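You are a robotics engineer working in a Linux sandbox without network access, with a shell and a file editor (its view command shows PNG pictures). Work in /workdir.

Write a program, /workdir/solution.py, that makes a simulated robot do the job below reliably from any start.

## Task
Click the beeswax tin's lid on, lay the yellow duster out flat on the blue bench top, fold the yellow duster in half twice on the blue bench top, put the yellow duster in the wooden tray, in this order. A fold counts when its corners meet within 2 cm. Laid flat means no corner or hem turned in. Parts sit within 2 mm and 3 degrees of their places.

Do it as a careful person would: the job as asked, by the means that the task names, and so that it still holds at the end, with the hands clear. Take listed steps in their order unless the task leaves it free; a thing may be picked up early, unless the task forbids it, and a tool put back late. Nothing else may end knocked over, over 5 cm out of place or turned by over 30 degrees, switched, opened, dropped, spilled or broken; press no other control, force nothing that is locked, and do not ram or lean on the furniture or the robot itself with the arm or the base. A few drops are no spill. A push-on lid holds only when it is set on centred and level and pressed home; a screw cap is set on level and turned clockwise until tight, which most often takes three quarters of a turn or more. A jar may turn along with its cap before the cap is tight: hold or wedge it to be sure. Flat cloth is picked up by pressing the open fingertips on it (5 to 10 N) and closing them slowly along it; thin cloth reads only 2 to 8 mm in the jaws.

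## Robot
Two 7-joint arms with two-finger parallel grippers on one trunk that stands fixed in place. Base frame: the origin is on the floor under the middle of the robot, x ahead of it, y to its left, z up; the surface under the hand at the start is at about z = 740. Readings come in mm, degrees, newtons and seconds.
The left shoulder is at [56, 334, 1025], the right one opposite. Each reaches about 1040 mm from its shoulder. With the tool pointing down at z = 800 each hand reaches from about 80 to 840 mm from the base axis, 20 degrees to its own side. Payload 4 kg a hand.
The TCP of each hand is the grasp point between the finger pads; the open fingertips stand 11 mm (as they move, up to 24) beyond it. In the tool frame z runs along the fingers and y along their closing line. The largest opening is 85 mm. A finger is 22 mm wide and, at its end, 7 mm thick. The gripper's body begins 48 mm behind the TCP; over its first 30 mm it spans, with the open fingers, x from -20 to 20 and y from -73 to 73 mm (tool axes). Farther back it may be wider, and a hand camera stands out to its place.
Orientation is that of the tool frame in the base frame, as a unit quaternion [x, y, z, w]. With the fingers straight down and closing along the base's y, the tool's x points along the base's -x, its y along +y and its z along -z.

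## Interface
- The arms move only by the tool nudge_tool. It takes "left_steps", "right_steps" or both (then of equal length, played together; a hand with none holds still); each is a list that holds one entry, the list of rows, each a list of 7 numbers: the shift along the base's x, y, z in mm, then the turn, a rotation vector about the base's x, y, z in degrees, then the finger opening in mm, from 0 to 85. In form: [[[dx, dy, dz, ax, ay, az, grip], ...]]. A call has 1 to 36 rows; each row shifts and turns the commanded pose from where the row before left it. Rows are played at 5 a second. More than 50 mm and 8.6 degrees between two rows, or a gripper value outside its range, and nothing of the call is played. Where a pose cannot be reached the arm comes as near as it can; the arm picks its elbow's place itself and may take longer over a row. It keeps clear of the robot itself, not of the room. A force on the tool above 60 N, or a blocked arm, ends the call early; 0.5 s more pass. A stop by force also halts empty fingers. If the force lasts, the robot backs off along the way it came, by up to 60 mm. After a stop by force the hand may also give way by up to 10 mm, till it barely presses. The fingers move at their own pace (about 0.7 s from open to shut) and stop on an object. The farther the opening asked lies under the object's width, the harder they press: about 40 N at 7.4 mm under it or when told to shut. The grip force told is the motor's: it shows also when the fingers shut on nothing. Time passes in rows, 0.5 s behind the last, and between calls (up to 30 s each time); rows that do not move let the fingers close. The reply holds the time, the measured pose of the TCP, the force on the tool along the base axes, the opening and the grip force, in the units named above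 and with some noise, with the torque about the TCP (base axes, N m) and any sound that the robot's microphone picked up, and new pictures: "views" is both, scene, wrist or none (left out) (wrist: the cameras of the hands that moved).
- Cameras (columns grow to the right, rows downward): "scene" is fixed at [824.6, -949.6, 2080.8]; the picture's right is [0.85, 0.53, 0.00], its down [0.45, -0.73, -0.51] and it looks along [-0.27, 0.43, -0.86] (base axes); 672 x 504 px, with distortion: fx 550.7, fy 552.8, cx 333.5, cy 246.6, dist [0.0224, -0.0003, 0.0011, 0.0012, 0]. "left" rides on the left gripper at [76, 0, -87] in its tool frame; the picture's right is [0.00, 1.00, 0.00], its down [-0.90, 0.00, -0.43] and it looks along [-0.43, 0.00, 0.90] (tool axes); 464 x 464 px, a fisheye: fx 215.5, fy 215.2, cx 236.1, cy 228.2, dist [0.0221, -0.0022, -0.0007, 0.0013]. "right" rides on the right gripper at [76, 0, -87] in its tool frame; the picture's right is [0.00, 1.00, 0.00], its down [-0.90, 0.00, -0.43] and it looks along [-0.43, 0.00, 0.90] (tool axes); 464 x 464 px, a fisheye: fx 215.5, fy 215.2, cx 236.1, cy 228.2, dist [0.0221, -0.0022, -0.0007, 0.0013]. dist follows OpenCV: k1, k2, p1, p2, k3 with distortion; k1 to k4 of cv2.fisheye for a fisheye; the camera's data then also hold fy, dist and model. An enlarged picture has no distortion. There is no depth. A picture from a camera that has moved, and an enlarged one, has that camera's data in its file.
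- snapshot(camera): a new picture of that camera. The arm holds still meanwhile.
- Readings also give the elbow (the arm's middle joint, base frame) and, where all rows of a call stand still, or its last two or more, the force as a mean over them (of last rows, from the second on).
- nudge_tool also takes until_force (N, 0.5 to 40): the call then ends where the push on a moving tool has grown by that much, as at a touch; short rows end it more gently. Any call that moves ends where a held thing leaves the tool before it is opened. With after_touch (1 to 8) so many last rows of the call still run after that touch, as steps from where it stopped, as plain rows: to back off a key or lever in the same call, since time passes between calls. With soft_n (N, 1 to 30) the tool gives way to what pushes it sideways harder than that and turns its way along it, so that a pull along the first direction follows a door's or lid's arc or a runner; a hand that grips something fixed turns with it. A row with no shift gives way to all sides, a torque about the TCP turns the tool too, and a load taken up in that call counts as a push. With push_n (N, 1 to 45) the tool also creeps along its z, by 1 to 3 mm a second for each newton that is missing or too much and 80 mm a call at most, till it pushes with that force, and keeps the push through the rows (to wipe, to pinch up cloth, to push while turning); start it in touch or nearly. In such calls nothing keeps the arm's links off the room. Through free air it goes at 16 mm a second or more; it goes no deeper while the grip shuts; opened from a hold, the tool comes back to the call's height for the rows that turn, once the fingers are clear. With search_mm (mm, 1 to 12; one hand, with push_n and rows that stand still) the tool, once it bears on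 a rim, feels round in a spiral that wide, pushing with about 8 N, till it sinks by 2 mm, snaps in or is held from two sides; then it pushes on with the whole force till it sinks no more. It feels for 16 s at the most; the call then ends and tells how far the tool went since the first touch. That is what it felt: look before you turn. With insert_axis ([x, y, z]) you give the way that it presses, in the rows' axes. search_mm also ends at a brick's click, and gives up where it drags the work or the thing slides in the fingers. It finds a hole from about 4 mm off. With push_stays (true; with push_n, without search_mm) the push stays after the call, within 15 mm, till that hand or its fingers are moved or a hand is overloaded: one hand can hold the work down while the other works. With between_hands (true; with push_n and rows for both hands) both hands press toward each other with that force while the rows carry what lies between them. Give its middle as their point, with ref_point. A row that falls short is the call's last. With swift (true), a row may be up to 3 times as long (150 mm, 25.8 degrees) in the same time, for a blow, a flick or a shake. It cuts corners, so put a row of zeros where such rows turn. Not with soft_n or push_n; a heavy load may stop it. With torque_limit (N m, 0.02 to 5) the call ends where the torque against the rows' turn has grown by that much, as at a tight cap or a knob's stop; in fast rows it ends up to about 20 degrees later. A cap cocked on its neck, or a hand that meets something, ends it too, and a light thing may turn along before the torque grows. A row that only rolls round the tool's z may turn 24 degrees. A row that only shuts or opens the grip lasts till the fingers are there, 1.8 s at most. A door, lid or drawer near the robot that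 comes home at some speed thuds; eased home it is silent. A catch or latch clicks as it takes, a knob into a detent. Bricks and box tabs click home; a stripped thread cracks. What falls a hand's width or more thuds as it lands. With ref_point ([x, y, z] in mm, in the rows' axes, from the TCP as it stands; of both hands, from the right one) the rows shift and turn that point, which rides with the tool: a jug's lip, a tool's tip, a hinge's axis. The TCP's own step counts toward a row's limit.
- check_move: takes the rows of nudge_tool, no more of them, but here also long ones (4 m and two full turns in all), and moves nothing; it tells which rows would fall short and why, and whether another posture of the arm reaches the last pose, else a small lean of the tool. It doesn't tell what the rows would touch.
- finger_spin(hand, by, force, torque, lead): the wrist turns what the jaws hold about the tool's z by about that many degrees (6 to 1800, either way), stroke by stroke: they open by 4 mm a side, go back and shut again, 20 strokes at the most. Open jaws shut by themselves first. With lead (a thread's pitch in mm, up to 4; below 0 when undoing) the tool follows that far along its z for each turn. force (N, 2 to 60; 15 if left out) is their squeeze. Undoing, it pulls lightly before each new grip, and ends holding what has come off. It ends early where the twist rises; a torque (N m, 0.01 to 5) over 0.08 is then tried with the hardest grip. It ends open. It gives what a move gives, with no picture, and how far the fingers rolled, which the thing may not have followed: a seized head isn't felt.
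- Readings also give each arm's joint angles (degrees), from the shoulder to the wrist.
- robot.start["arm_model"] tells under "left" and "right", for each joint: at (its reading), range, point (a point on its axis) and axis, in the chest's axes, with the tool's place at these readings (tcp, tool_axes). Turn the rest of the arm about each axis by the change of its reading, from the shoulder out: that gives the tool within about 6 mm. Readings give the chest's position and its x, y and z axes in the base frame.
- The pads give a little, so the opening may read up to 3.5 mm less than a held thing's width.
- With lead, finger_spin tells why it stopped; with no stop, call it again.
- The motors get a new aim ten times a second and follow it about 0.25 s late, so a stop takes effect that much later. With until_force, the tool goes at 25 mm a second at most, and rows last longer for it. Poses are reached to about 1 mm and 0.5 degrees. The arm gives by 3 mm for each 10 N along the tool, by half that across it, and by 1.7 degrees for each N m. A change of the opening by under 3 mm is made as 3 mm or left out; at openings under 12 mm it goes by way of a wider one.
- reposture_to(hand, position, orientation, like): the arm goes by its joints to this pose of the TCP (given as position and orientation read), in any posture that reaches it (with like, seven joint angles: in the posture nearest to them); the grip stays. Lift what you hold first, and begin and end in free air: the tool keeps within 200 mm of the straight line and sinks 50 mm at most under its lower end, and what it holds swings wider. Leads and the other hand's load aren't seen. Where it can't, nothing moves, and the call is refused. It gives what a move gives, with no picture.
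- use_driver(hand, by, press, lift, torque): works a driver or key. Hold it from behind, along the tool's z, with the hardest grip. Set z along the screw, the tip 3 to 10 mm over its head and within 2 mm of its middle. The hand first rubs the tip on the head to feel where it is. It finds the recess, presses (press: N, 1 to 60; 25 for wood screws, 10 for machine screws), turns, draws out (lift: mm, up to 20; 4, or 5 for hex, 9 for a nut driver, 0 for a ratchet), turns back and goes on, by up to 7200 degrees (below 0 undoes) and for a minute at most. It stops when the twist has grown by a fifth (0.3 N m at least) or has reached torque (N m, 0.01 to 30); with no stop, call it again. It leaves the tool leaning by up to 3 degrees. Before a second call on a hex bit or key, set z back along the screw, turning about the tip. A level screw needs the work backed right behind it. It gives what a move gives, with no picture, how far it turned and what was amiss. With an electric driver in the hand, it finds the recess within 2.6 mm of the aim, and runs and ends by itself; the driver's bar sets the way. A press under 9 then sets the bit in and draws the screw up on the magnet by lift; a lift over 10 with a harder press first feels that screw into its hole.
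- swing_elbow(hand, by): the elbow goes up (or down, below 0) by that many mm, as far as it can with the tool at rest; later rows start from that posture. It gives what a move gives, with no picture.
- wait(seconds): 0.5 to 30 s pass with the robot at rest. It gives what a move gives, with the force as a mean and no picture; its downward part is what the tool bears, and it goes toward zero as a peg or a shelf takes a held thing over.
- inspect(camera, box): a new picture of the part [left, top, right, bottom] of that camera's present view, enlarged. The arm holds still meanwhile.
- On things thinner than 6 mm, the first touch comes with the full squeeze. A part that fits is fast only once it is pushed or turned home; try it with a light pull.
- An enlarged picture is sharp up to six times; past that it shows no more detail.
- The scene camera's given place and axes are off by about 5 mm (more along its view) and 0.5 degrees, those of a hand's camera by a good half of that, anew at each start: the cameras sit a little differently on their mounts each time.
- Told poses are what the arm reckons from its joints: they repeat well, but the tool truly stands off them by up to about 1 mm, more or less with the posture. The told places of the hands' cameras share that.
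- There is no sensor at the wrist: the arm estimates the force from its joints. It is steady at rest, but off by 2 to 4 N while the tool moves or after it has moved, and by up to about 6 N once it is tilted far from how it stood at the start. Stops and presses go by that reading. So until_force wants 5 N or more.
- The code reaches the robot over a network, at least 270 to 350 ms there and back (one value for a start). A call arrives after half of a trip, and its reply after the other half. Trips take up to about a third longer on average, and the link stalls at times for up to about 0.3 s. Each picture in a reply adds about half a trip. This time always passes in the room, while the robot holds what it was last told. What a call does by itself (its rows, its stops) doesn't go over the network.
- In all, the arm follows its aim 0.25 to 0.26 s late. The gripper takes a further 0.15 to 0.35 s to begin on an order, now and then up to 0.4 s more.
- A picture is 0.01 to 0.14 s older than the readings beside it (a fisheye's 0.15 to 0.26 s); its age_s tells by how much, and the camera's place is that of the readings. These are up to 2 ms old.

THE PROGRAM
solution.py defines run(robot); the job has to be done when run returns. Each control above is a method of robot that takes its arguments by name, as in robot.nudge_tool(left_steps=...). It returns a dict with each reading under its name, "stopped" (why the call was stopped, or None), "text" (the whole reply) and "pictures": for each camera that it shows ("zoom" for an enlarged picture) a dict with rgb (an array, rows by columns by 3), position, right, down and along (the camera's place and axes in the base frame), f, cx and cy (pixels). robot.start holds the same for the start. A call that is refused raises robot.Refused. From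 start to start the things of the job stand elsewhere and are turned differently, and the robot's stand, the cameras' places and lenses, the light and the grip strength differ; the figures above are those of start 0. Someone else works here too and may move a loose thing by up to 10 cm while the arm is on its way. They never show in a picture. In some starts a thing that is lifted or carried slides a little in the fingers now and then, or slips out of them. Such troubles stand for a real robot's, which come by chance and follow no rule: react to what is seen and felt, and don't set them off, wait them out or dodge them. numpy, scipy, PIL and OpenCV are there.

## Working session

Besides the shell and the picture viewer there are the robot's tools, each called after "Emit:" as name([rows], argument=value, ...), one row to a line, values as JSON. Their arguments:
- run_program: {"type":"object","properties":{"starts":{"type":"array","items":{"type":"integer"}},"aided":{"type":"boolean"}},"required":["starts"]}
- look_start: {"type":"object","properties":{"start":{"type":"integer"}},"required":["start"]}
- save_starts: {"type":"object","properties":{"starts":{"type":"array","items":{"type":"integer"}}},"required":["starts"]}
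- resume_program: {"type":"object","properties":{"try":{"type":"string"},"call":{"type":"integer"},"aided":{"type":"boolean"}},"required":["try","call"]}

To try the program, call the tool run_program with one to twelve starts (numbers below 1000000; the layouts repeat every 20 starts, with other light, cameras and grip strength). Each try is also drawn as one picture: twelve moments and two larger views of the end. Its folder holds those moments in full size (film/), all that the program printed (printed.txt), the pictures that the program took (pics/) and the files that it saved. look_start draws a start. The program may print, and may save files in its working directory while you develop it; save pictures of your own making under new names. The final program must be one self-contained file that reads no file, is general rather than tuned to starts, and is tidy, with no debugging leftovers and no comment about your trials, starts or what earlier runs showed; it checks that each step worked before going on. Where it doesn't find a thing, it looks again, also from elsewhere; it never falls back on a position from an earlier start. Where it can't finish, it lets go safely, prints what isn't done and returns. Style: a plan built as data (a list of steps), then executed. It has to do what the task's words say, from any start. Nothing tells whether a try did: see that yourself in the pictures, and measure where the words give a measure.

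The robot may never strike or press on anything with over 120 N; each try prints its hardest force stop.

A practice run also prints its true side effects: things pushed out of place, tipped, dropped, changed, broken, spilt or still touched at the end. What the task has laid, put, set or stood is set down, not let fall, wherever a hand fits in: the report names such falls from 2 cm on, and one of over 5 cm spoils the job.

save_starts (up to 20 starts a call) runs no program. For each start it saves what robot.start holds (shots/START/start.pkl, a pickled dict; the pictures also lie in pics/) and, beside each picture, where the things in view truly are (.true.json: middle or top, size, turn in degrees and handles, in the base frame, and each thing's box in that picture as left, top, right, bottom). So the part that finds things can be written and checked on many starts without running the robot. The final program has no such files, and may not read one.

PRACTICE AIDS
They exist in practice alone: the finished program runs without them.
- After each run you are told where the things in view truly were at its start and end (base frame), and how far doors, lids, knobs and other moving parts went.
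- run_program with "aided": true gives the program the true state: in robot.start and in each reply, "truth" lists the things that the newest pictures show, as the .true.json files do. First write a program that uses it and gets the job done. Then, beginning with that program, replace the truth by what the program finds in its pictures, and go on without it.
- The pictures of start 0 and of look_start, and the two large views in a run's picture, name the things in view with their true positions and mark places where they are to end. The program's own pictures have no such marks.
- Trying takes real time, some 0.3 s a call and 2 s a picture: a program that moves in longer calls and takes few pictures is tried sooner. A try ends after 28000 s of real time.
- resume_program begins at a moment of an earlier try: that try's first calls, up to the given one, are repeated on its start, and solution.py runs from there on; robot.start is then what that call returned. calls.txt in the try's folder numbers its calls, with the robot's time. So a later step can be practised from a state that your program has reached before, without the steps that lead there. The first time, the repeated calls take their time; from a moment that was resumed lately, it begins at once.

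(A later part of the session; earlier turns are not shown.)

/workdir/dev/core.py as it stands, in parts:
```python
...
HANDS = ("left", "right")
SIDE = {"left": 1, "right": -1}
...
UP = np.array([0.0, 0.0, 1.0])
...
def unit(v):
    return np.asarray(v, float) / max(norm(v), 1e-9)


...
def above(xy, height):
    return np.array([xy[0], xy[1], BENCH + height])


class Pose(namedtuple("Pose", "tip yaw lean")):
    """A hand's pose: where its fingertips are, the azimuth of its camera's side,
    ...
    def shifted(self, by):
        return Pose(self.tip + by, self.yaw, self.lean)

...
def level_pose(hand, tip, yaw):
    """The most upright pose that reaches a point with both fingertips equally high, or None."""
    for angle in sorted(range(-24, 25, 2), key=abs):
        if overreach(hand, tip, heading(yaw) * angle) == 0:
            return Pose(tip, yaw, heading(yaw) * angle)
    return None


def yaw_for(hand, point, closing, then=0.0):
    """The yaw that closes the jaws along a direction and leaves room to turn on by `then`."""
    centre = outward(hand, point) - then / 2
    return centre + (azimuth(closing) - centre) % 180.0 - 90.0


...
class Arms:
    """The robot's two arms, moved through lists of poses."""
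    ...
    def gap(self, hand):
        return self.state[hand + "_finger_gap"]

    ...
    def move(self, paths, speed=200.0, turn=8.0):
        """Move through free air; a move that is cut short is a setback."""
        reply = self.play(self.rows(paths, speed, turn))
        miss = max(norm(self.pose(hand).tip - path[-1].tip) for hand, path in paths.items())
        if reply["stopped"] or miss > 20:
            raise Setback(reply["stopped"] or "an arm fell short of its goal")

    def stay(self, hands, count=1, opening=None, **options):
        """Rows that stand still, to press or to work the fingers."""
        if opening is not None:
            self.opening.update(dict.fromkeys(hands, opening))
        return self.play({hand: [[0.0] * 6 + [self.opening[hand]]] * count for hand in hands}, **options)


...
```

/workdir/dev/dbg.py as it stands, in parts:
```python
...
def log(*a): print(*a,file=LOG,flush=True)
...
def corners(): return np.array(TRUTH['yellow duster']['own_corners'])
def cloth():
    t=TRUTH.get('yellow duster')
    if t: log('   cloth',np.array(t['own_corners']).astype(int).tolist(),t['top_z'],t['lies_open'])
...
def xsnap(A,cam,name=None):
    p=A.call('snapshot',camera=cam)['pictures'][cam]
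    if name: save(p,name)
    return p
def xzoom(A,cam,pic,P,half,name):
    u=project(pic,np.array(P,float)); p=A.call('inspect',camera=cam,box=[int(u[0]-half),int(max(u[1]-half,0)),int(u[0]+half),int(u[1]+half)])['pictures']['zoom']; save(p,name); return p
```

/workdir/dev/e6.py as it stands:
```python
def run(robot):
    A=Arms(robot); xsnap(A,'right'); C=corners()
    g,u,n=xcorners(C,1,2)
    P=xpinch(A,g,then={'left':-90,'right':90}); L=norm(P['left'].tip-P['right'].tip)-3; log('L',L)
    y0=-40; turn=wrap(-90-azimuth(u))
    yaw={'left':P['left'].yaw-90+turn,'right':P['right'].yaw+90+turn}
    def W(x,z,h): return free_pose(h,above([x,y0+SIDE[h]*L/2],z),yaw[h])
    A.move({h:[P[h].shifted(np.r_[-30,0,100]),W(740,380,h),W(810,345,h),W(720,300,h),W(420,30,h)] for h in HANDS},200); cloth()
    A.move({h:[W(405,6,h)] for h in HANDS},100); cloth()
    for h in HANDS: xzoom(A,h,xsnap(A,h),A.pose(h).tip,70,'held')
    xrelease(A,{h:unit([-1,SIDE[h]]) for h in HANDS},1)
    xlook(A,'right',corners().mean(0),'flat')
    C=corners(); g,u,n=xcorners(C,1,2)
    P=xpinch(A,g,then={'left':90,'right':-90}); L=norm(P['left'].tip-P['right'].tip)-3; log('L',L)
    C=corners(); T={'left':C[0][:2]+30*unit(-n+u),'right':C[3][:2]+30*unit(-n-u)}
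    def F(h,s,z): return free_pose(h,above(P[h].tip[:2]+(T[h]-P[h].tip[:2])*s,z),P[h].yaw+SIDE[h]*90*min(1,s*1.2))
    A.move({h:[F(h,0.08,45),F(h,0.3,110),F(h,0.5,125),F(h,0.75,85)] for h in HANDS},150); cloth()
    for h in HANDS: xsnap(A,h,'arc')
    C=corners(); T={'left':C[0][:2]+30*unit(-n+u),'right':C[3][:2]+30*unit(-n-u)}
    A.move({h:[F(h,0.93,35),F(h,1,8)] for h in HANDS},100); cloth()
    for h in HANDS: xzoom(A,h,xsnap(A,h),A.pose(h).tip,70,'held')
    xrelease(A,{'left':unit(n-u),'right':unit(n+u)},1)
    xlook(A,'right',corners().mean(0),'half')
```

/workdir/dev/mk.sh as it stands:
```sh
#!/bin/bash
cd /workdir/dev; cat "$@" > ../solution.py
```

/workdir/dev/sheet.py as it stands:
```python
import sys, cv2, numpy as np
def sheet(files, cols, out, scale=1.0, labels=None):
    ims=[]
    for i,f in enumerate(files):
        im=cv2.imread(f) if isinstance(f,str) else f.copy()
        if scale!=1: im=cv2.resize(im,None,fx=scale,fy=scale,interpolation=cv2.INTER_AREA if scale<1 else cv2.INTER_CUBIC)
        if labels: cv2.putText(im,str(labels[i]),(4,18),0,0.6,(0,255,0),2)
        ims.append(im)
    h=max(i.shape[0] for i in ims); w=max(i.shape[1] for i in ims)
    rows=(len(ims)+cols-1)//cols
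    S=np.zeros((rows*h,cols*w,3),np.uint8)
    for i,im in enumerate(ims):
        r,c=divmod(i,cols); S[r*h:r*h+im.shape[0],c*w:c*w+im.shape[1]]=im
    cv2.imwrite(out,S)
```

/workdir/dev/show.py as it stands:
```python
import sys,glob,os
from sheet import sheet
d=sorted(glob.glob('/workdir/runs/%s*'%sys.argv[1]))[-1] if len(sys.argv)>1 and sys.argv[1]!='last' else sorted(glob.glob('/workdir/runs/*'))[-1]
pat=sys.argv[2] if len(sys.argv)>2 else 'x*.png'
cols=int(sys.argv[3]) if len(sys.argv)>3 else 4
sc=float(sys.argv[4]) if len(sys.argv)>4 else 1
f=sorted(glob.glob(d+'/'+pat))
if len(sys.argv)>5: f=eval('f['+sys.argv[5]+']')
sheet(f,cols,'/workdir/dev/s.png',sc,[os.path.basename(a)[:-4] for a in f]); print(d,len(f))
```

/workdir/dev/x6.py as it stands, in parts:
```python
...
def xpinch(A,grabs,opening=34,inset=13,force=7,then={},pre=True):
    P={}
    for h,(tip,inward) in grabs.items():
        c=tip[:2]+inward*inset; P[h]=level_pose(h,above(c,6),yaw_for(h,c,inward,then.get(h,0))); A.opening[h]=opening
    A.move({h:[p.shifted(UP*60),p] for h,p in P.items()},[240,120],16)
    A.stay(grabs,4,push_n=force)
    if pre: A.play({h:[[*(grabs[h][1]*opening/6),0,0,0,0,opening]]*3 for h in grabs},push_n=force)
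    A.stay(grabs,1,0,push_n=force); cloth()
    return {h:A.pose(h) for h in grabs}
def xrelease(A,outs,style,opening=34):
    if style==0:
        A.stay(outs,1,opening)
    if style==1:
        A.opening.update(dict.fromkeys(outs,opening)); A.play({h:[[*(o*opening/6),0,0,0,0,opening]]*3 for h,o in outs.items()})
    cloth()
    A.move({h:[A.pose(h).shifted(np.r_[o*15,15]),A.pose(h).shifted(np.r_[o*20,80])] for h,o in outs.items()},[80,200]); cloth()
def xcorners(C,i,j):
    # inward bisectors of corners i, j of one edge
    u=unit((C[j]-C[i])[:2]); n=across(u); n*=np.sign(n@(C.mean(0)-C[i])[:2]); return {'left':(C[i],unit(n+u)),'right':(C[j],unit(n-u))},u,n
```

View /workdir/dev/s.png

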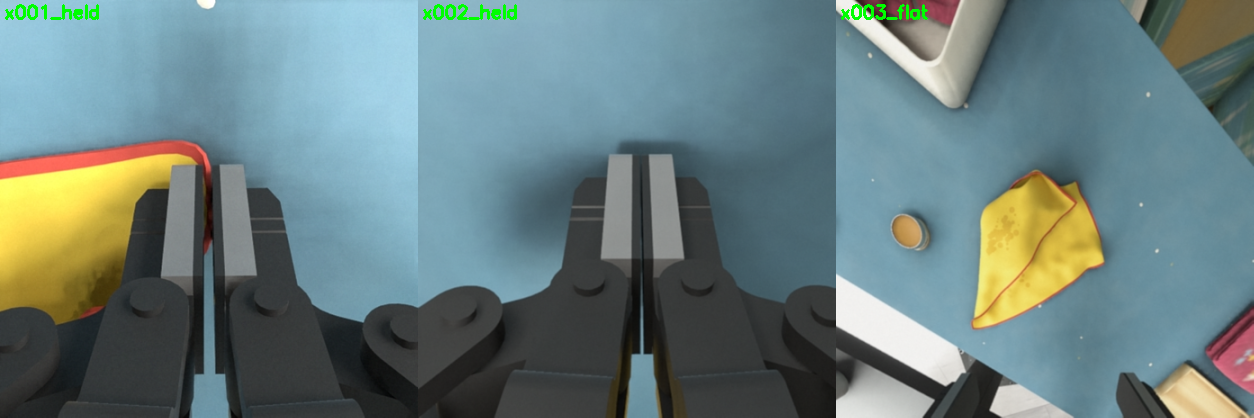

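View /workdir/runs/009_start7/film.png

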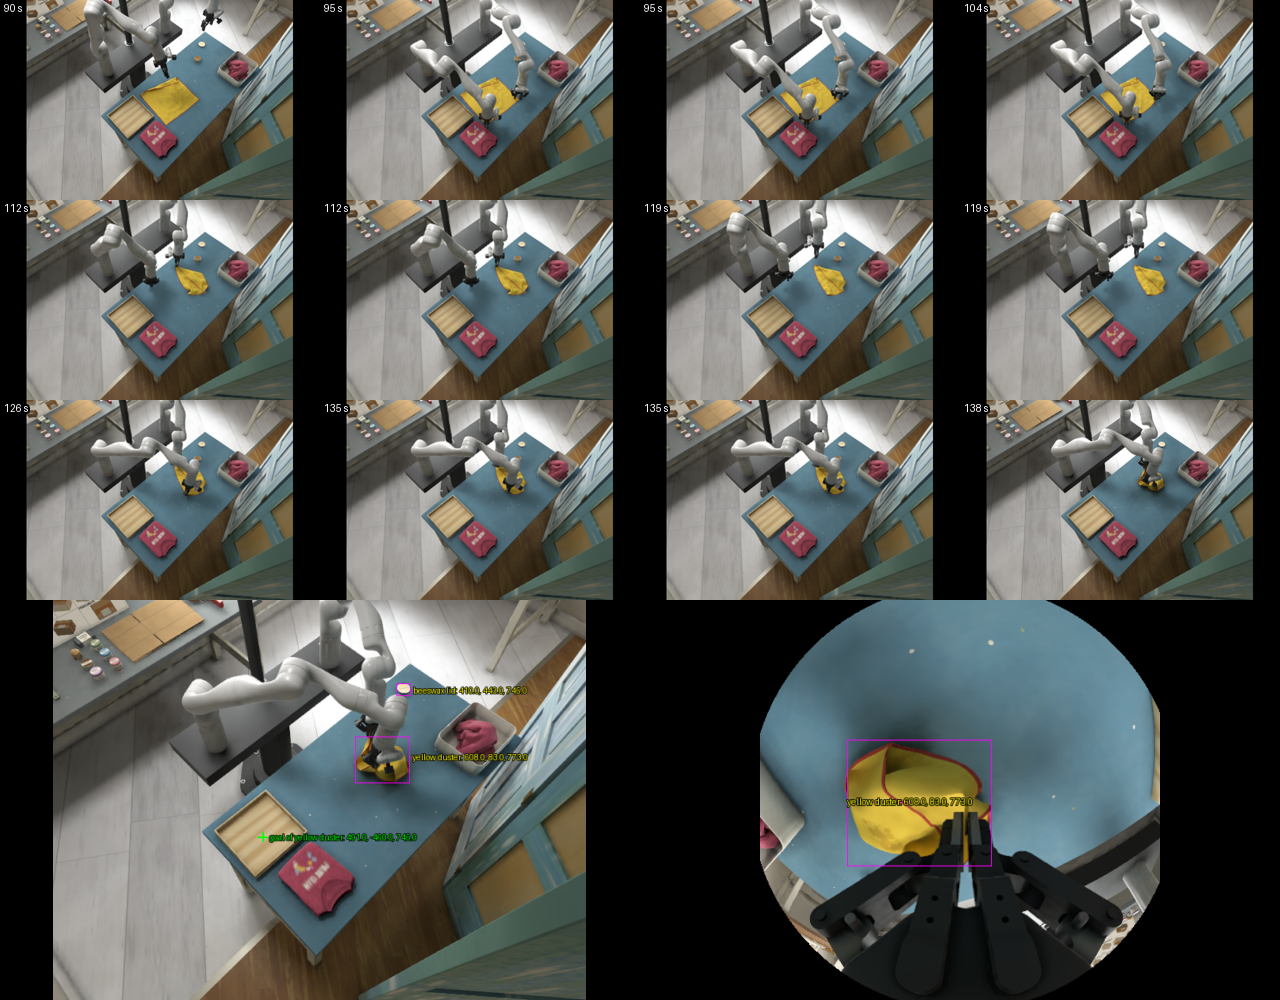

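```bash
cd /workdir/runs; head -30 009_start7/calls.txt | cut -c1-220; echo; tail -24 009_start7/calls.txt | cut -c1-260; ls 005_start1 006_start1 008_start2
```

```text
1 9.1 s reposture_to
2 18.1 s reposture_to
3 19.5 s nudge_tool
4 19.9 s snapshot
5 22.6 s nudge_tool
6 24.2 s nudge_tool
7 26.4 s nudge_tool
8 34.5 s nudge_tool
9 36.0 s nudge_tool
10 39.4 s nudge_tool
11 39.7 s snapshot
12 43.1 s nudge_tool
13 44.8 s nudge_tool
14 46.6 s nudge_tool
15 54.0 s nudge_tool
16 55.3 s nudge_tool
17 58.6 s nudge_tool
18 60.2 s nudge_tool
19 63.0 s nudge_tool
20 63.4 s snapshot
21 66.8 s nudge_tool
22 69.2 s nudge_tool
23 75.0 s nudge_tool
24 82.2 s nudge_tool
25 82.6 s snapshot
26 84.9 s nudge_tool
27 86.5 s nudge_tool
28 89.7 s nudge_tool
29 90.0 s snapshot
30 90.6 s snapshot

27 86.5 s nudge_tool
28 89.7 s nudge_tool
29 90.0 s snapshot
30 90.6 s snapshot
31 95.2 s nudge_tool
32 96.9 s nudge_tool
33 98.3 s nudge_tool
34 104.2 s nudge_tool
35 112.3 s nudge_tool
36 113.5 s nudge_tool
37 113.9 s snapshot
38 114.4 s inspect
39 114.9 s snapshot
40 115.4 s inspect
41 117.0 s nudge_tool
42 118.7 s nudge_tool
43 122.1 s nudge_tool
44 122.5 s snapshot
45 123.0 s inspect
46 126.2 s nudge_tool
47 127.9 s nudge_tool
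48 129.3 s nudge_tool
49 135.3 s nudge_tool
50 138.0 s nudge_tool
005_start1:
calls.txt
film
film.png
log.txt
pics
printed.txt
solution.py
x01_right.pkl
x01_right.png
x02_left.pkl
x02_left.png
x03_zleft.pkl
x03_zleft.png
x04_left.pkl
x04_left.png
x05_zleft.pkl
x05_zleft.png

006_start1:
calls.txt
film
film.png
log.txt
pics
printed.txt
solution.py
x01_heap.pkl
x01_heap.png
x02_kite.pkl
x02_kite.png
x03_tri.pkl
x03_tri.png
x04_laid.pkl
x04_laid.png
x05_flat.pkl
x05_flat.png

008_start2:
calls.txt
film
film.png
log.txt
pics
printed.txt
solution.py
```

```bash
cd /workdir/runs; head -30 006_start1/log.txt | cut -c1-230; cat ../dev/xl2.py | head -90
```

```text
[start] t=0.0 real=9080 l:[452.2, 491.3, 1077.3] F[0.0, 0.0, 0.0] g85.1/0.1 r:[376.0, 15.0, 1068.2] F[0.0, 0.0, 0.0] g85.1/0.0 [  21   23   66   84  -21   86 -136] [ 48  22   1  75   0  83 133]
[repost] t=8.1 real=9092 l:[449.7, 380.2, 1020.1] F[0.8, 0.0, 1.0] g85.1/0.1 r:[376.0, 15.0, 1068.2] F[0.3, 0.3, 0.1] g85.1/0.0 [-5 13  3 96 -1 71  8] [ 48  22   1  75   0  83 133]
[repost] t=16.9 real=9105 l:[449.7, 380.2, 1020.0] F[0.4, 0.2, 1.0] g85.1/0.0 r:[420.6, -200.3, 1019.8] F[0.5, 0.8, 0.1] g85.1/0.0 [-5 13  3 96 -1 71  8] [ 16  12  -5  98   1  70 -21]
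[look] t=18.3 real=9108 l:[450.0, 380.1, 1019.8] F[0.0, -0.4, 0.4] g85.1/0.0 r:[401.1, -95.0, 1000.2] F[0.9, -0.9, -0.4] g85.1/0.0 [-5 13  3 96 -1 71  8] [ 24   5 -11 114   2  41 -35]
   cloth ([[470, -41, 741], [548, -124, 747], [393, -53, 784], [352, -20, 741]], 797.0, 0.22)
[over] t=21.4 real=9118 l:[449.8, 380.2, 1019.9] F[-0.3, -0.4, 0.6] g85.1/0.0 r:[415.0, -176.6, 771.5] F[2.2, -0.9, 5.7] g47.4/1.6 [-5 13  3 96 -1 71  8] [ 20  36  -5 118   7  26 -32]
[shut1] t=43.0 real=9224 l:[449.9, 380.1, 1020.0] F[-0.1, -0.2, 0.3] g85.1/0.1 r:[415.2, -175.7, 770.2] F[1.7, 0.3, 6.0] g31.4/20.3 [-5 13  3 96 -1 71  8] [ 19  36  -6 119   6  24 -31]
   cloth ([[469, -41, 741], [549, -124, 745], [392, -76, 786], [353, -22, 741]], 799.0, 0.21)
[kite] t=51.1 real=9242 l:[449.9, 380.1, 1020.0] F[0.6, 0.1, -0.2] g85.1/0.0 r:[533.4, -266.3, 921.3] F[0.2, 1.2, 1.2] g30.7/28.1 [-5 13  3 96 -1 71  8] [-1 26 -8 99 -1 48 -6]
[kite] t=52.8 real=9245 l:[449.9, 380.0, 1020.0] F[0.4, -0.1, -0.1] g85.1/0.1 r:[498.2, -359.3, 846.0] F[1.2, -0.2, 0.8] g30.7/27.9 [-5 13  3 96 -1 71  8] [ -7  32  -5 104   5  44  -2]
[look] t=56.2 real=9249 l:[598.4, -9.4, 1000.2] F[-0.3, 0.1, -0.3] g85.1/0.1 r:[499.1, -359.2, 847.2] F[1.1, -0.9, -0.1] g30.7/28.2 [ 30  33  -3  73   3  54 -33] [ -7  32  -5 104   5  45  -2]
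   cloth ([[469, -41, 741], [549, -124, 745], [392, -68, 784], [353, -21, 741]], 795.0, 0.21)
L 377.6859674385587
[over] t=60.4 real=9256 l:[358.9, -34.2, 768.3] F[-0.6, 0.1, 0.5] g35.8/0.1 r:[499.1, -359.1, 847.2] F[0.5, -0.7, 0.4] g30.7/27.5 [ 52  43   2 101  -2  36 -72] [ -7  32  -5 104   5  45  -2]
[shut1] t=64.2 real=9278 l:[359.6, -35.4, 767.9] F[-0.7, -0.6, 7.8] g7.7/31.8 r:[499.0, -359.1, 847.3] F[0.4, -0.7, 0.4] g30.7/27.9 [ 52  43   2 101  -3  36 -71] [ -7  32  -5 104   5  45  -2]
   cloth ([[469, -41, 741], [549, -124, 745], [391, -55, 780], [358, -34, 741]], 789.0, 0.22)
[stretch] t=71.0 real=9322 l:[746.7, 128.1, 795.5] F[-0.1, -0.9, -2.1] g3.5/15.3 r:[749.6, -225.6, 800.7] F[0.3, 0.0, 0.0] g30.7/27.3 [ 19  66  10  42  -9  67 -36] [  6  66  -7  40   6  72 -12]
[down] t=72.2 real=9329 l:[746.5, 127.6, 795.5] F[0.1, 0.0, -0.9] g3.5/15.5 r:[749.3, -225.8, 769.8] F[1.5, 0.6, 1.1] g30.7/27.7 [ 20  66  10  42  -9  66 -36] [  6  69  -6  39   6  71 -12]
[open] t=73.5 real=9334 l:[746.5, 127.7, 795.4] F[0.0, 0.0, -0.9] g3.5/15.6 r:[749.5, -225.8, 770.1] F[1.1, 0.1, 0.5] g40.6/0.2 [ 20  66  10  42  -9  66 -36] [  7  69  -6  38   6  72 -12]
[up] t=75.7 real=9343 l:[746.6, 127.7, 795.5] F[0.3, 0.0, -0.5] g3.5/15.9 r:[729.2, -226.0, 849.8] F[-0.3, -0.6, 0.7] g40.0/0.2 [ 20  66  10  42  -9  66 -36] [  7  62  -7  40   6  78 -12]
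[look] t=78.5 real=9355 l:[746.6, 127.7, 795.6] F[-1.0, 0.3, -0.6] g3.5/16.0 r:[568.8, -49.7, 1000.2] F[0.2, -0.2, 0.0] g84.8/0.0 [ 20  66  10  42  -9  66 -36] [ 22  26 -11  85   7  49 -36]
   cloth ([[480, 87, 758], [544, 213, 741], [547, 153, 767], [749, 127, 768]], 796.0, 0.32)
[over] t=82.0 real=9372 l:[746.6, 127.5, 795.6] F[-0.2, 0.5, -0.6] g3.5/15.6 r:[501.3, 74.2, 852.4] F[0.4, -0.3, 0.7] g36.5/0.1 [ 20  66  10  42  -9  66 -36] [ 41  47  -4  72   5  58 -76]
     > right hand out of reach, approached as far as the arm can: row 6 (row 6: the arm would meet the other arm; short by 41.0 mm and 7.0 degrees)
[shut1] t=84.8 real=9382 l:[746.5, 127.6, 795.5] F[-0.3, 0.5, -0.5] g3.5/15.6 r:[501.4, 74.7, 839.7] F[1.1, 2.2, 0.4] g0.0/34.3 [ 20  66  10  42  -9  66 -36] [ 41  48  -4  73   5  56 -77]
   cloth ([[480, 87, 758], [544, 213, 741], [547, 153, 768], [749, 127, 768]], 796.0, 0.32)
[lay] t=93.2 real=9426 l:[383.9, 50.3, 770.2] F[-0.1, -0.2, 0.9] g3.5/15.6 r:[383.6, -249.7, 769.2] F[2.0, 0.5, 0.1] g0.0/34.3 [ 41  39   0 110  -1  31 -64] [ 14  33   0 128   1  19 -51]
   cloth ([[609, 14, 741], [754, 102, 748], [584, 89, 761], [383, 50, 741]], 782.0, 0.42)
[open] t=95.4 real=9437 l:[384.1, 50.5, 770.1] F[-0.4, -0.6, -0.3] g44.8/0.0 r:[384.0, -249.4, 769.2] F[1.7, 0.7, -0.3] g45.4/0.0 [ 40  39   0 110  -1  31 -63] [ 14  33   0 128   1  19 -51]
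[up] t=97.0 real=9441 l:[384.0, 50.2, 869.7] F[0.9, -1.7, -0.2] g44.8/0.0 r:[383.8, -249.7, 869.7] F[1.1, 1.1, 0.6] g45.4/0.1 [ 40  28  -1 105   1  46 -65] [ 13  19  -1 122   0  39 -51]
SH={'left':np.array([60,330,1025.]),'right':np.array([60,-330,1025.])}
TOP=740.
def az(v): return np.degrees(np.arctan2(v[1],v[0]))
def wrap(a): return (a+180)%360-180
def nat(h,p): return az(np.array(p)[:2]-SH[h][:2])
def auto(h,p,cam,reach=695,minlean=0):
    p=np.array(p,float); to=nat(h,p); lean=max(minlean,(p[2]-1030)/5)
    while lean<80 and np.linalg.norm(p-310*(np.sin(np.radians(lean))*hd(to)-[0,0,np.cos(np.radians(lean))])-SH[h])>reach: lean+=1
    return ori(cam,lean,to)
def ortho(pic,x0,x1,y0,y1,res=1.,z=TOP):
    xs=np.arange(x1,x0,-res); ys=np.arange(y1,y0,-res); Xg,Yg=np.meshgrid(xs,ys,indexing='ij')
    uv=project(pic,np.c_[Xg.ravel(),Yg.ravel(),np.full(Xg.size,z)]).reshape(*Xg.shape,2).astype(np.float32)
    return cv2.remap(pic['rgb'],uv[...,0],uv[...,1],cv2.INTER_LINEAR),Xg,Yg
def clothmask(im):
    h=cv2.cvtColor(cv2.GaussianBlur(im,(0,0),1),cv2.COLOR_RGB2HSV).astype(int)
    m=((h[...,0]<36)|(h[...,0]>176))&(h[...,1]>140)&(h[...,2]>50)
    n,lab,st,_=cv2.connectedComponentsWithStats(cv2.morphologyEx(m.astype(np.uint8),cv2.MORPH_OPEN,np.ones((3,3))))
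    y=(h[...,0]>19)&(h[...,0]<36)
    k=1+np.argmax([((lab==i)&y).sum() for i in range(1,n)]); return lab==k
class Y(X):
    cam={'left':0.,'right':0.}
    def path(s,tag='path',speed=200,opts={},turn=16,**hands):
        # hands: list of (pos, cam, grip[, R]) waypoints, equal length
        K=len(next(iter(hands.values()))); rows={h:[] for h in hands}
        cur={h:(s.pos(h),s.cam[h],s.rot(h)) for h in hands}
        sp=speed if np.iterable(speed) else [speed]*K
        for k in range(K):
            n=1; tg={}
            for h,w in hands.items():
                p=cur[h][0] if w[k][0] is None else np.array(w[k][0],float); c=cur[h][1] if w[k][1] is None else w[k][1]
                R=w[k][3] if len(w[k])>3 else auto(h,p,c); tg[h]=(p,c,R)
                tilt=np.degrees(np.arccos(np.clip(R.apply([0,0,1])@cur[h][2].apply([0,0,1]),-1,1)))
                n=max(n,np.linalg.norm(p-cur[h][0])/(sp[k]/5),np.hypot(c-cur[h][1],tilt)/turn,tilt/7)
            n=int(np.ceil(n))
            for h in hands:
                (p0,c0,R0),(p1,c1,R1)=cur[h],tg[h]
                if hands[h][k][2] is not None: s.grip[h]=hands[h][k][2]
                l0=(R0*ori(c0).inv()).as_rotvec(); l1=(R1*ori(c1).inv()).as_rotvec(); prev=R0
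                for i in range(1,n+1):
                    R=Rot.from_rotvec(l0+(l1-l0)*i/n)*ori(c0+(c1-c0)*i/n)
                    rows[h].append([*((p1-p0)/n),*(R*prev.inv()).as_rotvec(degrees=True),s.grip[h]]); prev=R
                cur[h]=tg[h]; s.cam[h]=c1
        N=len(rows[h]); o=dict(opts)
        if max(np.linalg.norm(r[3:6]) for h in rows for r in rows[h])>8.4 or max(np.linalg.norm(r[:3]) for h in rows for r in rows[h])>49: o['swift']=True
        for i in range(0,N,36): rep=s.raw(tag,o,**{h:r[i:i+36] for h,r in rows.items()})
        return rep
    def camfor(s,h,p,inward):
        n=nat(h,p); a=wrap(az(inward)+90-n)
        if abs(a)>90: a=wrap(a+180)
        return n+a
    def pinch(s,variant=0,opening=36,inset=14,clear=60,**hands):
        w={}
        for h,(tip,inward) in hands.items():
            c=np.r_[np.array(tip)[:2]+inset*unit(inward[:2]),TOP+23]; cam=s.camfor(h,c,inward)
            w[h]=[(c+[0,0,clear],cam,opening),(c+[0,0,5],cam,opening)]
        s.path('over',[240,120],**w)
        s.shut(variant,opening,*hands)
    def shut(s,variant,opening,*hands,f=7):
        Z=[0,0,0,0,0,0]
        if variant==0: rows=[Z+[opening]]*4+[Z+[0]]
        if variant==1: rows=[Z+[opening]]*4+[Z+[opening*k/4] for k in (3,2,1,0)]
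        if variant==2: rows=[Z+[opening]]*4+[Z+[0]]*6
        if variant==3:
            s.raw('press',dict(push_n=f),**{h:[Z+[opening]]*4 for h in hands})
            return s.raw('shut',{},**{h:[Z+[0]] for h in hands})
        s.raw('shut%d'%variant,dict(push_n=f),**{h:rows for h in hands})
    def corners(s): return np.array(s.truth['yellow duster']['own_corners'])
    def look(s,h,at,name,height=260,also={}):
        cam=np.clip(s.cam[h],nat(h,at)-30,nat(h,at)+30)
        p=np.r_[np.array(at)[:2]-hd(cam)[:2]*30,TOP+height]
        s.path('look',240,**{h:[(p,cam,85,auto(h,p,cam,minlean=20))]},**also)
        pic=s.snap(h,name); s.cloth(); return pic
```

```bash
cd /workdir/runs; python3 - <<'E'
import re,glob
for d in sorted(glob.glob('00[5-9]_start*')):
    L=[l for l in open(d+'/log.txt') if l.startswith('[')]
    def P(l):
        t=float(re.search(r't=([\d.]+)',l).group(1)); o={}
        for h in 'lr':
            m=re.search(h+r':\[([^\]]*)\] F\[([^\]]*)\] g([-\d.]+)/([-\d.]+)',l)
            o[h]=(float(m.group(1).split(',')[2]),float(m.group(2).split(',')[2]),float(m.group(3)),float(m.group(4)))
        return l.split(']')[0][1:],t,o
    S=[P(l) for l in L]
    for a,b,c in zip(S,S[1:],S[2:]+[S[-1]]):
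        for h in 'lr':
            if a[2][h][2]>20 and b[2][h][2]<15: print(d,b[0],h,'dt %.1f'%(b[1]-a[1]),'before',a[2][h],'after',b[2][h],'next',c[2][h][2:])
E
```

```text
005_start0 raw r dt 12.6 before (796.0, 0.0, 45.2, 0.1) after (796.9, -0.1, 2.8, 39.3) next (2.8, 39.5)
005_start1 raw r dt 9.1 before (786.7, 1.5, 45.1, 0.0) after (787.2, 1.4, 1.6, 42.7) next (1.6, 42.5)
005_start2 raw r dt 16.6 before (795.4, 1.9, 45.2, 0.0) after (796.4, 1.9, 3.5, 8.3) next (3.5, 7.9)
005_start3 raw r dt 8.4 before (784.8, 2.9, 45.3, 0.1) after (784.9, 2.7, 2.8, 25.7) next (2.8, 26.1)
005_start4 raw r dt 12.7 before (788.4, -1.3, 45.1, 0.1) after (788.2, -0.6, 3.9, 4.0) next (3.6, 3.5)
005_start5 raw r dt 12.6 before (783.6, 0.5, 45.2, 0.1) after (784.7, 0.1, 2.7, 15.7) next (2.7, 15.7)
005_start6 raw r dt 16.7 before (790.8, 0.6, 45.4, 0.1) after (791.4, 0.6, 3.2, 10.0) next (3.2, 9.4)
005_start7 raw r dt 16.8 before (791.6, -0.1, 45.3, 0.1) after (792.3, -0.4, 2.1, 7.4) next (1.5, 7.5)
006_start0 shut0 r dt 3.2 before (768.4, 1.3, 44.0, 0.1) after (768.5, 8.4, 3.2, 40.2) next (3.2, 39.7)
006_start0 shut0 l dt 3.8 before (767.1, 2.0, 36.4, 0.1) after (766.8, 6.6, 2.8, 13.8) next (2.8, 13.4)
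006_start0 shut0 r dt 2.4 before (767.1, 0.7, 36.4, 0.1) after (766.2, 7.2, 2.4, 39.4) next (2.4, 39.6)
006_start1 shut1 l dt 3.8 before (768.3, 0.5, 35.8, 0.1) after (767.9, 7.8, 7.7, 31.8) next (3.5, 15.3)
006_start1 shut1 r dt 2.8 before (852.4, 0.7, 36.5, 0.1) after (839.7, 0.4, 0.0, 34.3) next (0.0, 34.3)
006_start2 shut2 r dt 7.6 before (768.7, 4.8, 43.5, 0.4) after (770.0, 7.1, 3.5, 10.9) next (3.2, 10.3)
006_start2 shut2 l dt 3.5 before (767.1, 0.8, 36.5, 0.1) after (766.2, 6.8, 0.0, 22.6) next (0.0, 22.5)
006_start2 shut2 r dt 7.7 before (769.2, 8.2, 36.5, 0.0) after (769.6, 7.1, 2.3, 11.0) next (4.1, 14.8)
006_start3 shut r dt 5.9 before (765.8, 6.2, 44.4, 0.7) after (767.9, 9.3, 4.8, 7.6) next (3.7, 5.5)
006_start3 shut l dt 1.6 before (764.5, 4.8, 36.3, 0.3) after (765.6, 3.7, 1.6, 25.7) next (1.6, 25.8)
006_start3 shut r dt 1.7 before (766.0, 6.5, 36.1, 0.0) after (767.5, 8.4, 3.2, 25.4) next (3.2, 25.9)
006_start4 shut0 r dt 2.6 before (768.4, 0.5, 43.7, 0.3) after (767.7, 6.2, 2.8, 36.9) next (2.5, 37.0)
006_start4 shut0 l dt 2.5 before (768.7, 1.2, 35.6, 0.1) after (765.6, 6.6, 0.0, 30.3) next (0.0, 29.8)
006_start4 shut0 r dt 2.2 before (964.9, -1.1, 36.1, 0.0) after (953.0, -1.2, 0.0, 27.7) next (0.0, 27.9)
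006_start5 shut1 r dt 8.3 before (769.9, 5.8, 44.9, 1.0) after (768.1, 6.2, 3.1, 10.9) next (2.7, 10.2)
006_start5 shut1 l dt 8.2 before (769.1, 0.4, 36.0, 0.1) after (767.4, 7.1, 0.0, 9.8) next (0.0, 9.8)
006_start5 shut1 r dt 3.7 before (949.1, 0.6, 35.7, 0.1) after (930.2, 0.3, 0.0, 28.1) next (0.0, 28.2)
006_start6 shut2 r dt 3.6 before (768.6, 1.6, 43.9, 0.5) after (768.3, 6.6, 2.9, 40.6) next (2.9, 40.5)
006_start6 shut2 l dt 3.7 before (768.2, -1.4, 36.4, 0.0) after (766.3, 7.2, 0.0, 33.5) next (0.0, 33.2)
006_start6 shut2 r dt 7.7 before (768.8, 1.5, 36.4, 0.1) after (768.5, 7.1, 1.4, 13.9) next (1.4, 13.6)
006_start7 shut r dt 2.2 before (765.8, 6.7, 44.4, 1.1) after (767.3, 9.6, 3.3, 20.9) next (2.7, 20.5)
006_start7 shut l dt 1.8 before (764.1, 7.0, 36.9, 0.7) after (765.4, 6.4, 1.5, 20.8) next (1.5, 21.0)
006_start7 shut r dt 5.8 before (762.4, 3.1, 47.1, 0.2) after (766.0, 7.7, 3.3, 2.8) next (2.7, 2.7)
007_start7 shut l dt 2.7 before (765.6, 4.3, 36.3, 0.9) after (766.6, 6.3, 2.4, 20.6) next (2.4, 21.0)
007_start7 shut l dt 7.1 before (765.3, 5.6, 36.9, 0.1) after (766.6, 7.7, 2.7, 6.3) next (2.7, 6.3)
007_start7 shut l dt 7.0 before (763.1, 5.3, 50.7, 0.5) after (766.4, 7.4, 2.7, 6.2) next (2.7, 6.1)
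007_start7 shut l dt 2.8 before (765.4, 8.3, 36.9, 0.7) after (766.3, 10.2, 2.7, 21.1) next (2.7, 20.9)
007_start7 shut l dt 3.9 before (794.7, 1.2, 36.9, 0.1) after (777.2, 0.8, 0.0, 16.3) next (0.0, 15.9)
007_start7 shut l dt 4.1 before (785.5, 0.4, 50.1, 0.2) after (767.0, -0.7, 0.0, 17.2) next (0.0, 16.6)
008_start2 shutsingle r dt 1.6 before (798.6, 3.8, 40.3, 0.1) after (798.8, 3.7, 3.5, 27.9) next (3.5, 28.0)
008_start2 shutmoving r dt 2.9 before (798.8, 3.4, 40.3, 0.0) after (799.0, 2.5, 3.5, 27.9) next (3.5, 28.0)
008_start2 shutramp r dt 3.7 before (798.9, 2.5, 40.3, 0.1) after (799.0, 2.5, 3.5, 26.5) next (3.5, 25.9)
008_start2 shutmovingshort r dt 1.9 before (798.9, 2.5, 40.3, 0.0) after (799.0, 2.6, 3.5, 27.9) next (3.5, 28.0)
008_start2 shutsingle r dt 1.6 before (799.0, 2.5, 40.3, 0.0) after (799.0, 2.5, 3.5, 27.7) next (3.5, 27.5)
008_start2 shutmoving r dt 2.8 before (799.0, 2.5, 40.3, 0.0) after (799.0, 2.5, 3.5, 27.7) next (3.5, 27.7)
008_start2 shutramp r dt 8.5 before (799.0, 2.5, 40.3, 0.0) after (799.0, 2.5, 3.5, 25.2) next (3.5, 24.7)
008_start2 shutmovingshort r dt 1.8 before (799.0, 2.5, 40.3, 0.1) after (799.0, 2.5, 3.5, 27.4) next (3.5, 28.0)
008_start4 shutsingle r dt 5.8 before (790.2, -0.7, 40.0, 0.0) after (790.5, -1.3, 2.5, 8.1) next (2.5, 8.4)
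008_start4 shutmoving r dt 6.9 before (790.5, -1.4, 40.3, 0.1) after (791.4, -0.1, 2.8, 4.5) next (2.8, 5.1)
008_start4 shutramp r dt 12.8 before (790.4, -1.5, 39.5, 0.1) after (791.3, -1.7, 2.5, 37.0) next (2.5, 37.0)
008_start4 shutmovingshort r dt 2.1 before (790.2, -0.6, 40.3, 0.0) after (790.4, -0.3, 2.5, 36.8) next (2.5, 36.9)
008_start4 shutsingle r dt 2.0 before (790.5, -0.3, 40.3, 0.0) after (790.5, -0.3, 2.5, 37.3) next (2.5, 36.8)
008_start4 shutmoving r dt 2.8 before (790.5, -0.3, 40.3, 0.1) after (790.4, -1.0, 2.0, 37.1) next (2.0, 37.0)
008_start4 shutramp r dt 8.3 before (790.5, -1.2, 40.0, 0.1) after (791.4, -0.9, 2.0, 36.8) next (2.0, 36.5)
008_start4 shutmovingshort r dt 2.0 before (790.4, 0.0, 40.0, 0.1) after (790.5, 0.2, 2.0, 36.6) next (2.0, 36.6)
008_start7 shutsingle r dt 1.6 before (794.3, 0.1, 39.9, 0.0) after (794.4, -1.0, 0.0, 17.1) next (0.0, 16.5)
008_start7 shutmoving r dt 2.9 before (794.4, -0.9, 39.9, 0.0) after (794.4, -1.0, 0.0, 17.2) next (0.0, 16.8)
008_start7 shutramp r dt 22.1 before (793.6, -0.4, 39.9, 0.1) after (794.5, -1.4, 0.0, 12.7) next (0.0, 12.8)
008_start7 shutmovingshort r dt 2.7 before (793.7, -0.8, 39.9, 0.1) after (793.8, -1.2, 0.9, 0.1) next (0.9, 0.0)
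008_start7 shutsingle r dt 5.8 before (793.9, -1.2, 39.6, 0.1) after (793.9, -1.2, 0.0, 0.0) next (0.0, 0.0)
008_start7 shutmoving r dt 2.7 before (793.9, -1.1, 39.9, 0.1) after (794.6, -1.1, 0.0, 17.0) next (0.0, 16.9)
008_start7 shutramp r dt 26.4 before (794.5, -1.0, 39.9, 0.1) after (794.5, -1.0, 0.0, 9.7) next (0.0, 9.5)
008_start7 shutmovingshort r dt 2.4 before (794.5, -1.0, 39.9, 0.0) after (794.5, -1.0, 0.0, 17.2) next (0.0, 17.1)
009_start7 xpinch l dt 5.9 before (765.1, 2.9, 35.1, 0.5) after (767.2, 7.4, 2.1, 6.0) next (2.1, 5.6)
009_start7 xpinch r dt 5.9 before (763.8, 3.6, 34.8, 0.0) after (765.4, 7.8, 1.2, 1.6) next (0.3, 0.1)
009_start7 xpinch l dt 6.0 before (763.4, 4.4, 35.7, 0.7) after (766.2, 7.5, 3.6, 5.3) next (2.4, 3.6)
009_start7 xpinch r dt 6.0 before (763.1, 5.9, 35.1, 0.7) after (765.2, 6.4, 2.7, 5.2) next (2.7, 5.1)
```

```bash
cd /workdir/dev; python3 - <<'E'
s=open('x6.py').read()
s=s.replace("    A.stay(grabs,1,0,push_n=force); cloth()\n","    A.stay(grabs,1,5,push_n=force); A.stay(grabs,1,0,push_n=force); cloth()\n    if min(A.state[h+'_grip_force'] for h in grabs)<12: A.stay(grabs,1,4); A.stay(grabs,1,0); cloth()\n")
open('x6.py','w').write(s)
s=open('e6.py').read()
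s=s.replace("    xrelease(A,{h:unit([-1,SIDE[h]]) for h in HANDS},1)\n","    if min(A.gap(h) for h in HANDS)<0.8: return\n    xrelease(A,{h:unit([-1,SIDE[h]]) for h in HANDS},1)\n")
open('e6.py','w').write(s)
E
./mk.sh core.py dbg.py x6.py e6.py
```

```text
(no output)
```

Emit:
resume_program(try="runs/006_start7", call=29, aided=true)

```text
start 7: the program crashed; ended at 107 s after 7 calls; force stops 0; side effects: duster is still touched; picture: runs/010_start7/film.png
truly, at the start (base frame, mm): beeswax tin middle [493.0, 283.0, 754.0], turned -9.0 degrees; beeswax lid middle [410.0, 443.0, 745.0], turned 58.0 degrees; yellow duster middle [425.0, -65.0, 759.0], its own corners [[462.0, -10.0, 741.0], [544.0, -85.0, 741.0], [397.0, -27.0, 789.0], [397.0, 20.0, 741.0]], 22% lying open; blue bench top top [628.0, -10.0, 740.0], turned -90.0 degrees; duster tray top [491.0, -460.0, 745.0], turned -91.0 degrees; pink t-shirt middle [798.0, 425.0, 776.0], its own corners (two of the hem, then the upper outer ends) [[728.0, 423.0, 746.0], [789.0, 424.0, 746.0], [828.0, 329.0, 745.0], [741.0, 506.0, 749.0]], the middle of its top edge [883.0, 427.0, 747.0], 19% lying open; wash basket middle [793.0, 420.0, 777.0], turned -90.0 degrees
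truly, at the end (base frame, mm): beeswax tin middle [493.0, 283.0, 754.0], turned -9.0 degrees; beeswax lid middle [410.0, 443.0, 745.0], turned 58.0 degrees; yellow duster middle [720.0, 72.0, 828.0], its own corners [[624.0, 164.0, 777.0], [728.0, 78.0, 1058.0], [728.0, 6.0, 747.0], [653.0, -56.0, 763.0]], 27% lying open; blue bench top top [628.0, -10.0, 740.0], turned -90.0 degrees; duster tray top [491.0, -460.0, 745.0], turned -91.0 degrees; folded pink t-shirt middle [755.0, -438.0, 771.0], turned -88.0 degrees; folded pink t-shirt middle [766.0, -434.0, 750.0], turned -90.0 degrees
Traceback (most recent call last):
  File "solution.py", line 268, in run
    A.move({h:[P[h].shifted(np.r_[-30,0,100]),W(740,380,h),W(810,345,h),W(720,300,h),W(420,30,h)] for h in HANDS},200); cloth()
    ~~~~~~^^^^^^^^^^^^^^^^^^^^^^^^^^^^^^^^^^^^^^^^^^^^^^^^^^^^^^^^^^^^^^^^^^^^^^^^^^^^^^^^^^^^^^^^^^^^^^^^^^^^^^^^^^^^
  File "solution.py", line 175, in move
    raise Setback(reply["stopped"] or "an arm fell short of its goal")
<run_path>.Setback: stopped in row 14 (right hand): the held thing left the tool; the commanded pose is now the measured one
```

```bash
cd /workdir/dev; cat ../runs/010_start7/log.txt | sed -e 's/ real=[0-9]*//' -e 's/\] \[[-0-9 ]*\]$/]/' -e 's/ \[[-0-9 ]*\]$//' | cut -c1-200; python3 show.py 010 'x*.png' 4 0.75
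```

```text
[xpinch] t=95.4 #2 l:[737.7, 1.5, 768.8] F[0.8, -2.0, 1.5] g33.9/0.1 r:[711.1, -314.2, 770.4] F[-0.3, 0.9, 3.0] g33.9/0.1
[xpinch] t=97.1 #3 l:[738.7, 0.4, 766.3] F[-0.7, -0.8, 5.0] g34.5/0.1 r:[710.7, -316.0, 764.5] F[-1.4, 0.5, 1.6] g33.9/0.3
[xpinch] t=98.5 #4 l:[727.5, -10.6, 765.0] F[0.2, 0.2, 4.0] g35.1/0.1 r:[701.4, -303.6, 763.1] F[0.5, -2.2, 4.9] g35.7/0.6
[xpinch] t=101.5 #5 l:[726.0, -13.3, 767.4] F[-1.7, -1.4, 7.4] g4.8/1.0 r:[701.9, -302.6, 765.5] F[-1.5, -0.9, 7.6] g5.1/0.1
[xpinch] t=102.9 #6 l:[726.2, -13.2, 767.3] F[-3.0, -1.2, 6.9] g1.5/20.9 r:[701.0, -302.0, 765.3] F[-1.4, -0.3, 7.2] g1.2/20.6
   cloth [[539, 8, 751], [730, -18, 748], [703, -302, 741], [413, -293, 756]] 762.0 0.85
L 283.41781203690067
[run] t=106.5 #7 l:[722.4, 83.3, 1077.0] F[0.2, -0.3, 0.0] g1.5/20.9 r:[718.1, -208.5, 1077.9] F[-1.2, -0.6, -0.9] g0.0/16.9
     > stopped in row 14 (right hand): the held thing left the tool; the commanded pose is now the measured oneTraceback (most recent call last):
  File "/workdir/dev/show.py", line 9, in <module>
    sheet(f,cols,'/workdir/dev/s.png',sc,[os.path.basename(a)[:-4] for a in f]); print(d,len(f))
    ~~~~~^^^^^^^^^^^^^^^^^^^^^^^^^^^^^^^^^^^^^^^^^^^^^^^^^^^^^^^^^^^^^^^^^^^^^^
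  File "/workdir/dev/sheet.py", line 9, in sheet
    h=max(i.shape[0] for i in ims); w=max(i.shape[1] for i in ims)
ValueError: max() iterable argument is empty
```

View /workdir/dev/s.png

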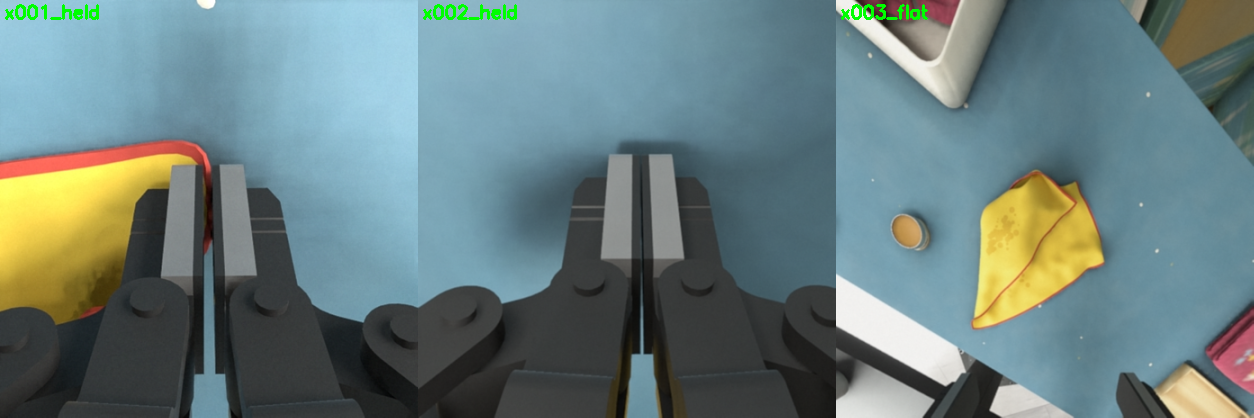

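```bash
cd /workdir/dev; cat > e7.py <<'E'
def side(A,P,name):
    xzoom(A,'left',xsnap(A,'left'),P,30,name)
def trial(A,tip,inward,opening,inset,force=7):
    c=tip[:2]+inward*inset; h='right'
    P=level_pose(h,above(c,6),yaw_for(h,c,inward)); A.opening[h]=opening
    V=Pose(above(c+[-30,210],25),-90.,np.array([8,-48.]))
    A.move({h:[P.shifted(UP*60),P],'left':[V.shifted(UP*60),V]},[240,120],16)
    A.stay([h],4,push_n=force); at=above(c,10); side(A,at,'press')
    A.stay([h],1,5,push_n=force); A.stay([h],1,0,push_n=force); cloth(); side(A,at,'shut')
    A.move({h:[P.shifted(UP*35)]},100); cloth(); side(A,at+UP*25,'lift')
    A.move({h:[P]},100); A.stay([h],1,opening); A.move({h:[P.shifted(UP*50)]},100); cloth(); side(A,at,'free')
def run(robot):
    A=Arms(robot); xsnap(A,'right'); C=corners(); cloth()
    g,u,n=xcorners(C,1,2)
    trial(A,C[2],unit(n-u),34,13)
    trial(A,C[1]+(C[2]-C[1])*0.55,n,40,15)
    trial(A,C[1]+(C[2]-C[1])*0.04,n,50,30)
E
./mk.sh core.py dbg.py x6.py e7.py
cat > lg.sh <<'E'
#!/bin/bash
cat /workdir/runs/$1*/log.txt | sed -e 's/ real=[0-9]*//' -e 's/\] \[[-0-9 ]*\]$/]/' -e 's/ \[[-0-9 ]*\]$//' | grep -v saved | cut -c1-200
E
chmod +x lg.sh
```

```text
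(no output)
```

Emit:
resume_program(try="runs/006_start7", call=29, aided=true)

```text
start 7: the program ran to its end; ended at 159 s after 49 calls; force stops 0; side effects: shirt basket is still touched; picture: runs/011_start7/film.png
truly, at the start (base frame, mm): beeswax tin middle [493.0, 283.0, 754.0], turned -9.0 degrees; beeswax lid middle [410.0, 443.0, 745.0], turned 58.0 degrees; yellow duster middle [425.0, -65.0, 759.0], its own corners [[462.0, -10.0, 741.0], [544.0, -85.0, 741.0], [397.0, -27.0, 789.0], [397.0, 20.0, 741.0]], 22% lying open; blue bench top top [628.0, -10.0, 740.0], turned -90.0 degrees; duster tray top [491.0, -460.0, 745.0], turned -91.0 degrees; pink t-shirt middle [798.0, 425.0, 776.0], its own corners (two of the hem, then the upper outer ends) [[728.0, 423.0, 746.0], [789.0, 424.0, 746.0], [828.0, 329.0, 745.0], [741.0, 506.0, 749.0]], the middle of its top edge [883.0, 427.0, 747.0], 19% lying open; wash basket middle [793.0, 420.0, 777.0], turned -90.0 degrees
truly, at the end (base frame, mm): beeswax tin middle [493.0, 283.0, 754.0], turned -9.0 degrees; beeswax lid middle [410.0, 443.0, 745.0], turned 58.0 degrees; yellow duster middle [601.0, -145.0, 743.0], its own corners [[571.0, 4.0, 749.0], [763.0, -2.0, 742.0], [740.0, -325.0, 741.0], [431.0, -287.0, 756.0]], 86% lying open; blue bench top top [628.0, -10.0, 740.0], turned -90.0 degrees; duster tray top [491.0, -460.0, 745.0], turned -91.0 degrees; wash basket middle [795.0, 421.0, 777.0], turned -89.0 degrees; pink t-shirt middle [800.0, 426.0, 776.0], its own corners (two of the hem, then the upper outer ends) [[730.0, 423.0, 745.0], [791.0, 425.0, 745.0], [831.0, 330.0, 745.0], [742.0, 506.0, 749.0]], the middle of its top edge [885.0, 428.0, 747.0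], 19% lying open; folded pink t-shirt middle [766.0, -434.0, 750.0], turned -90.0 degrees; folded pink t-shirt middle [755.0, -438.0, 771.0], turned -88.0 degrees
```

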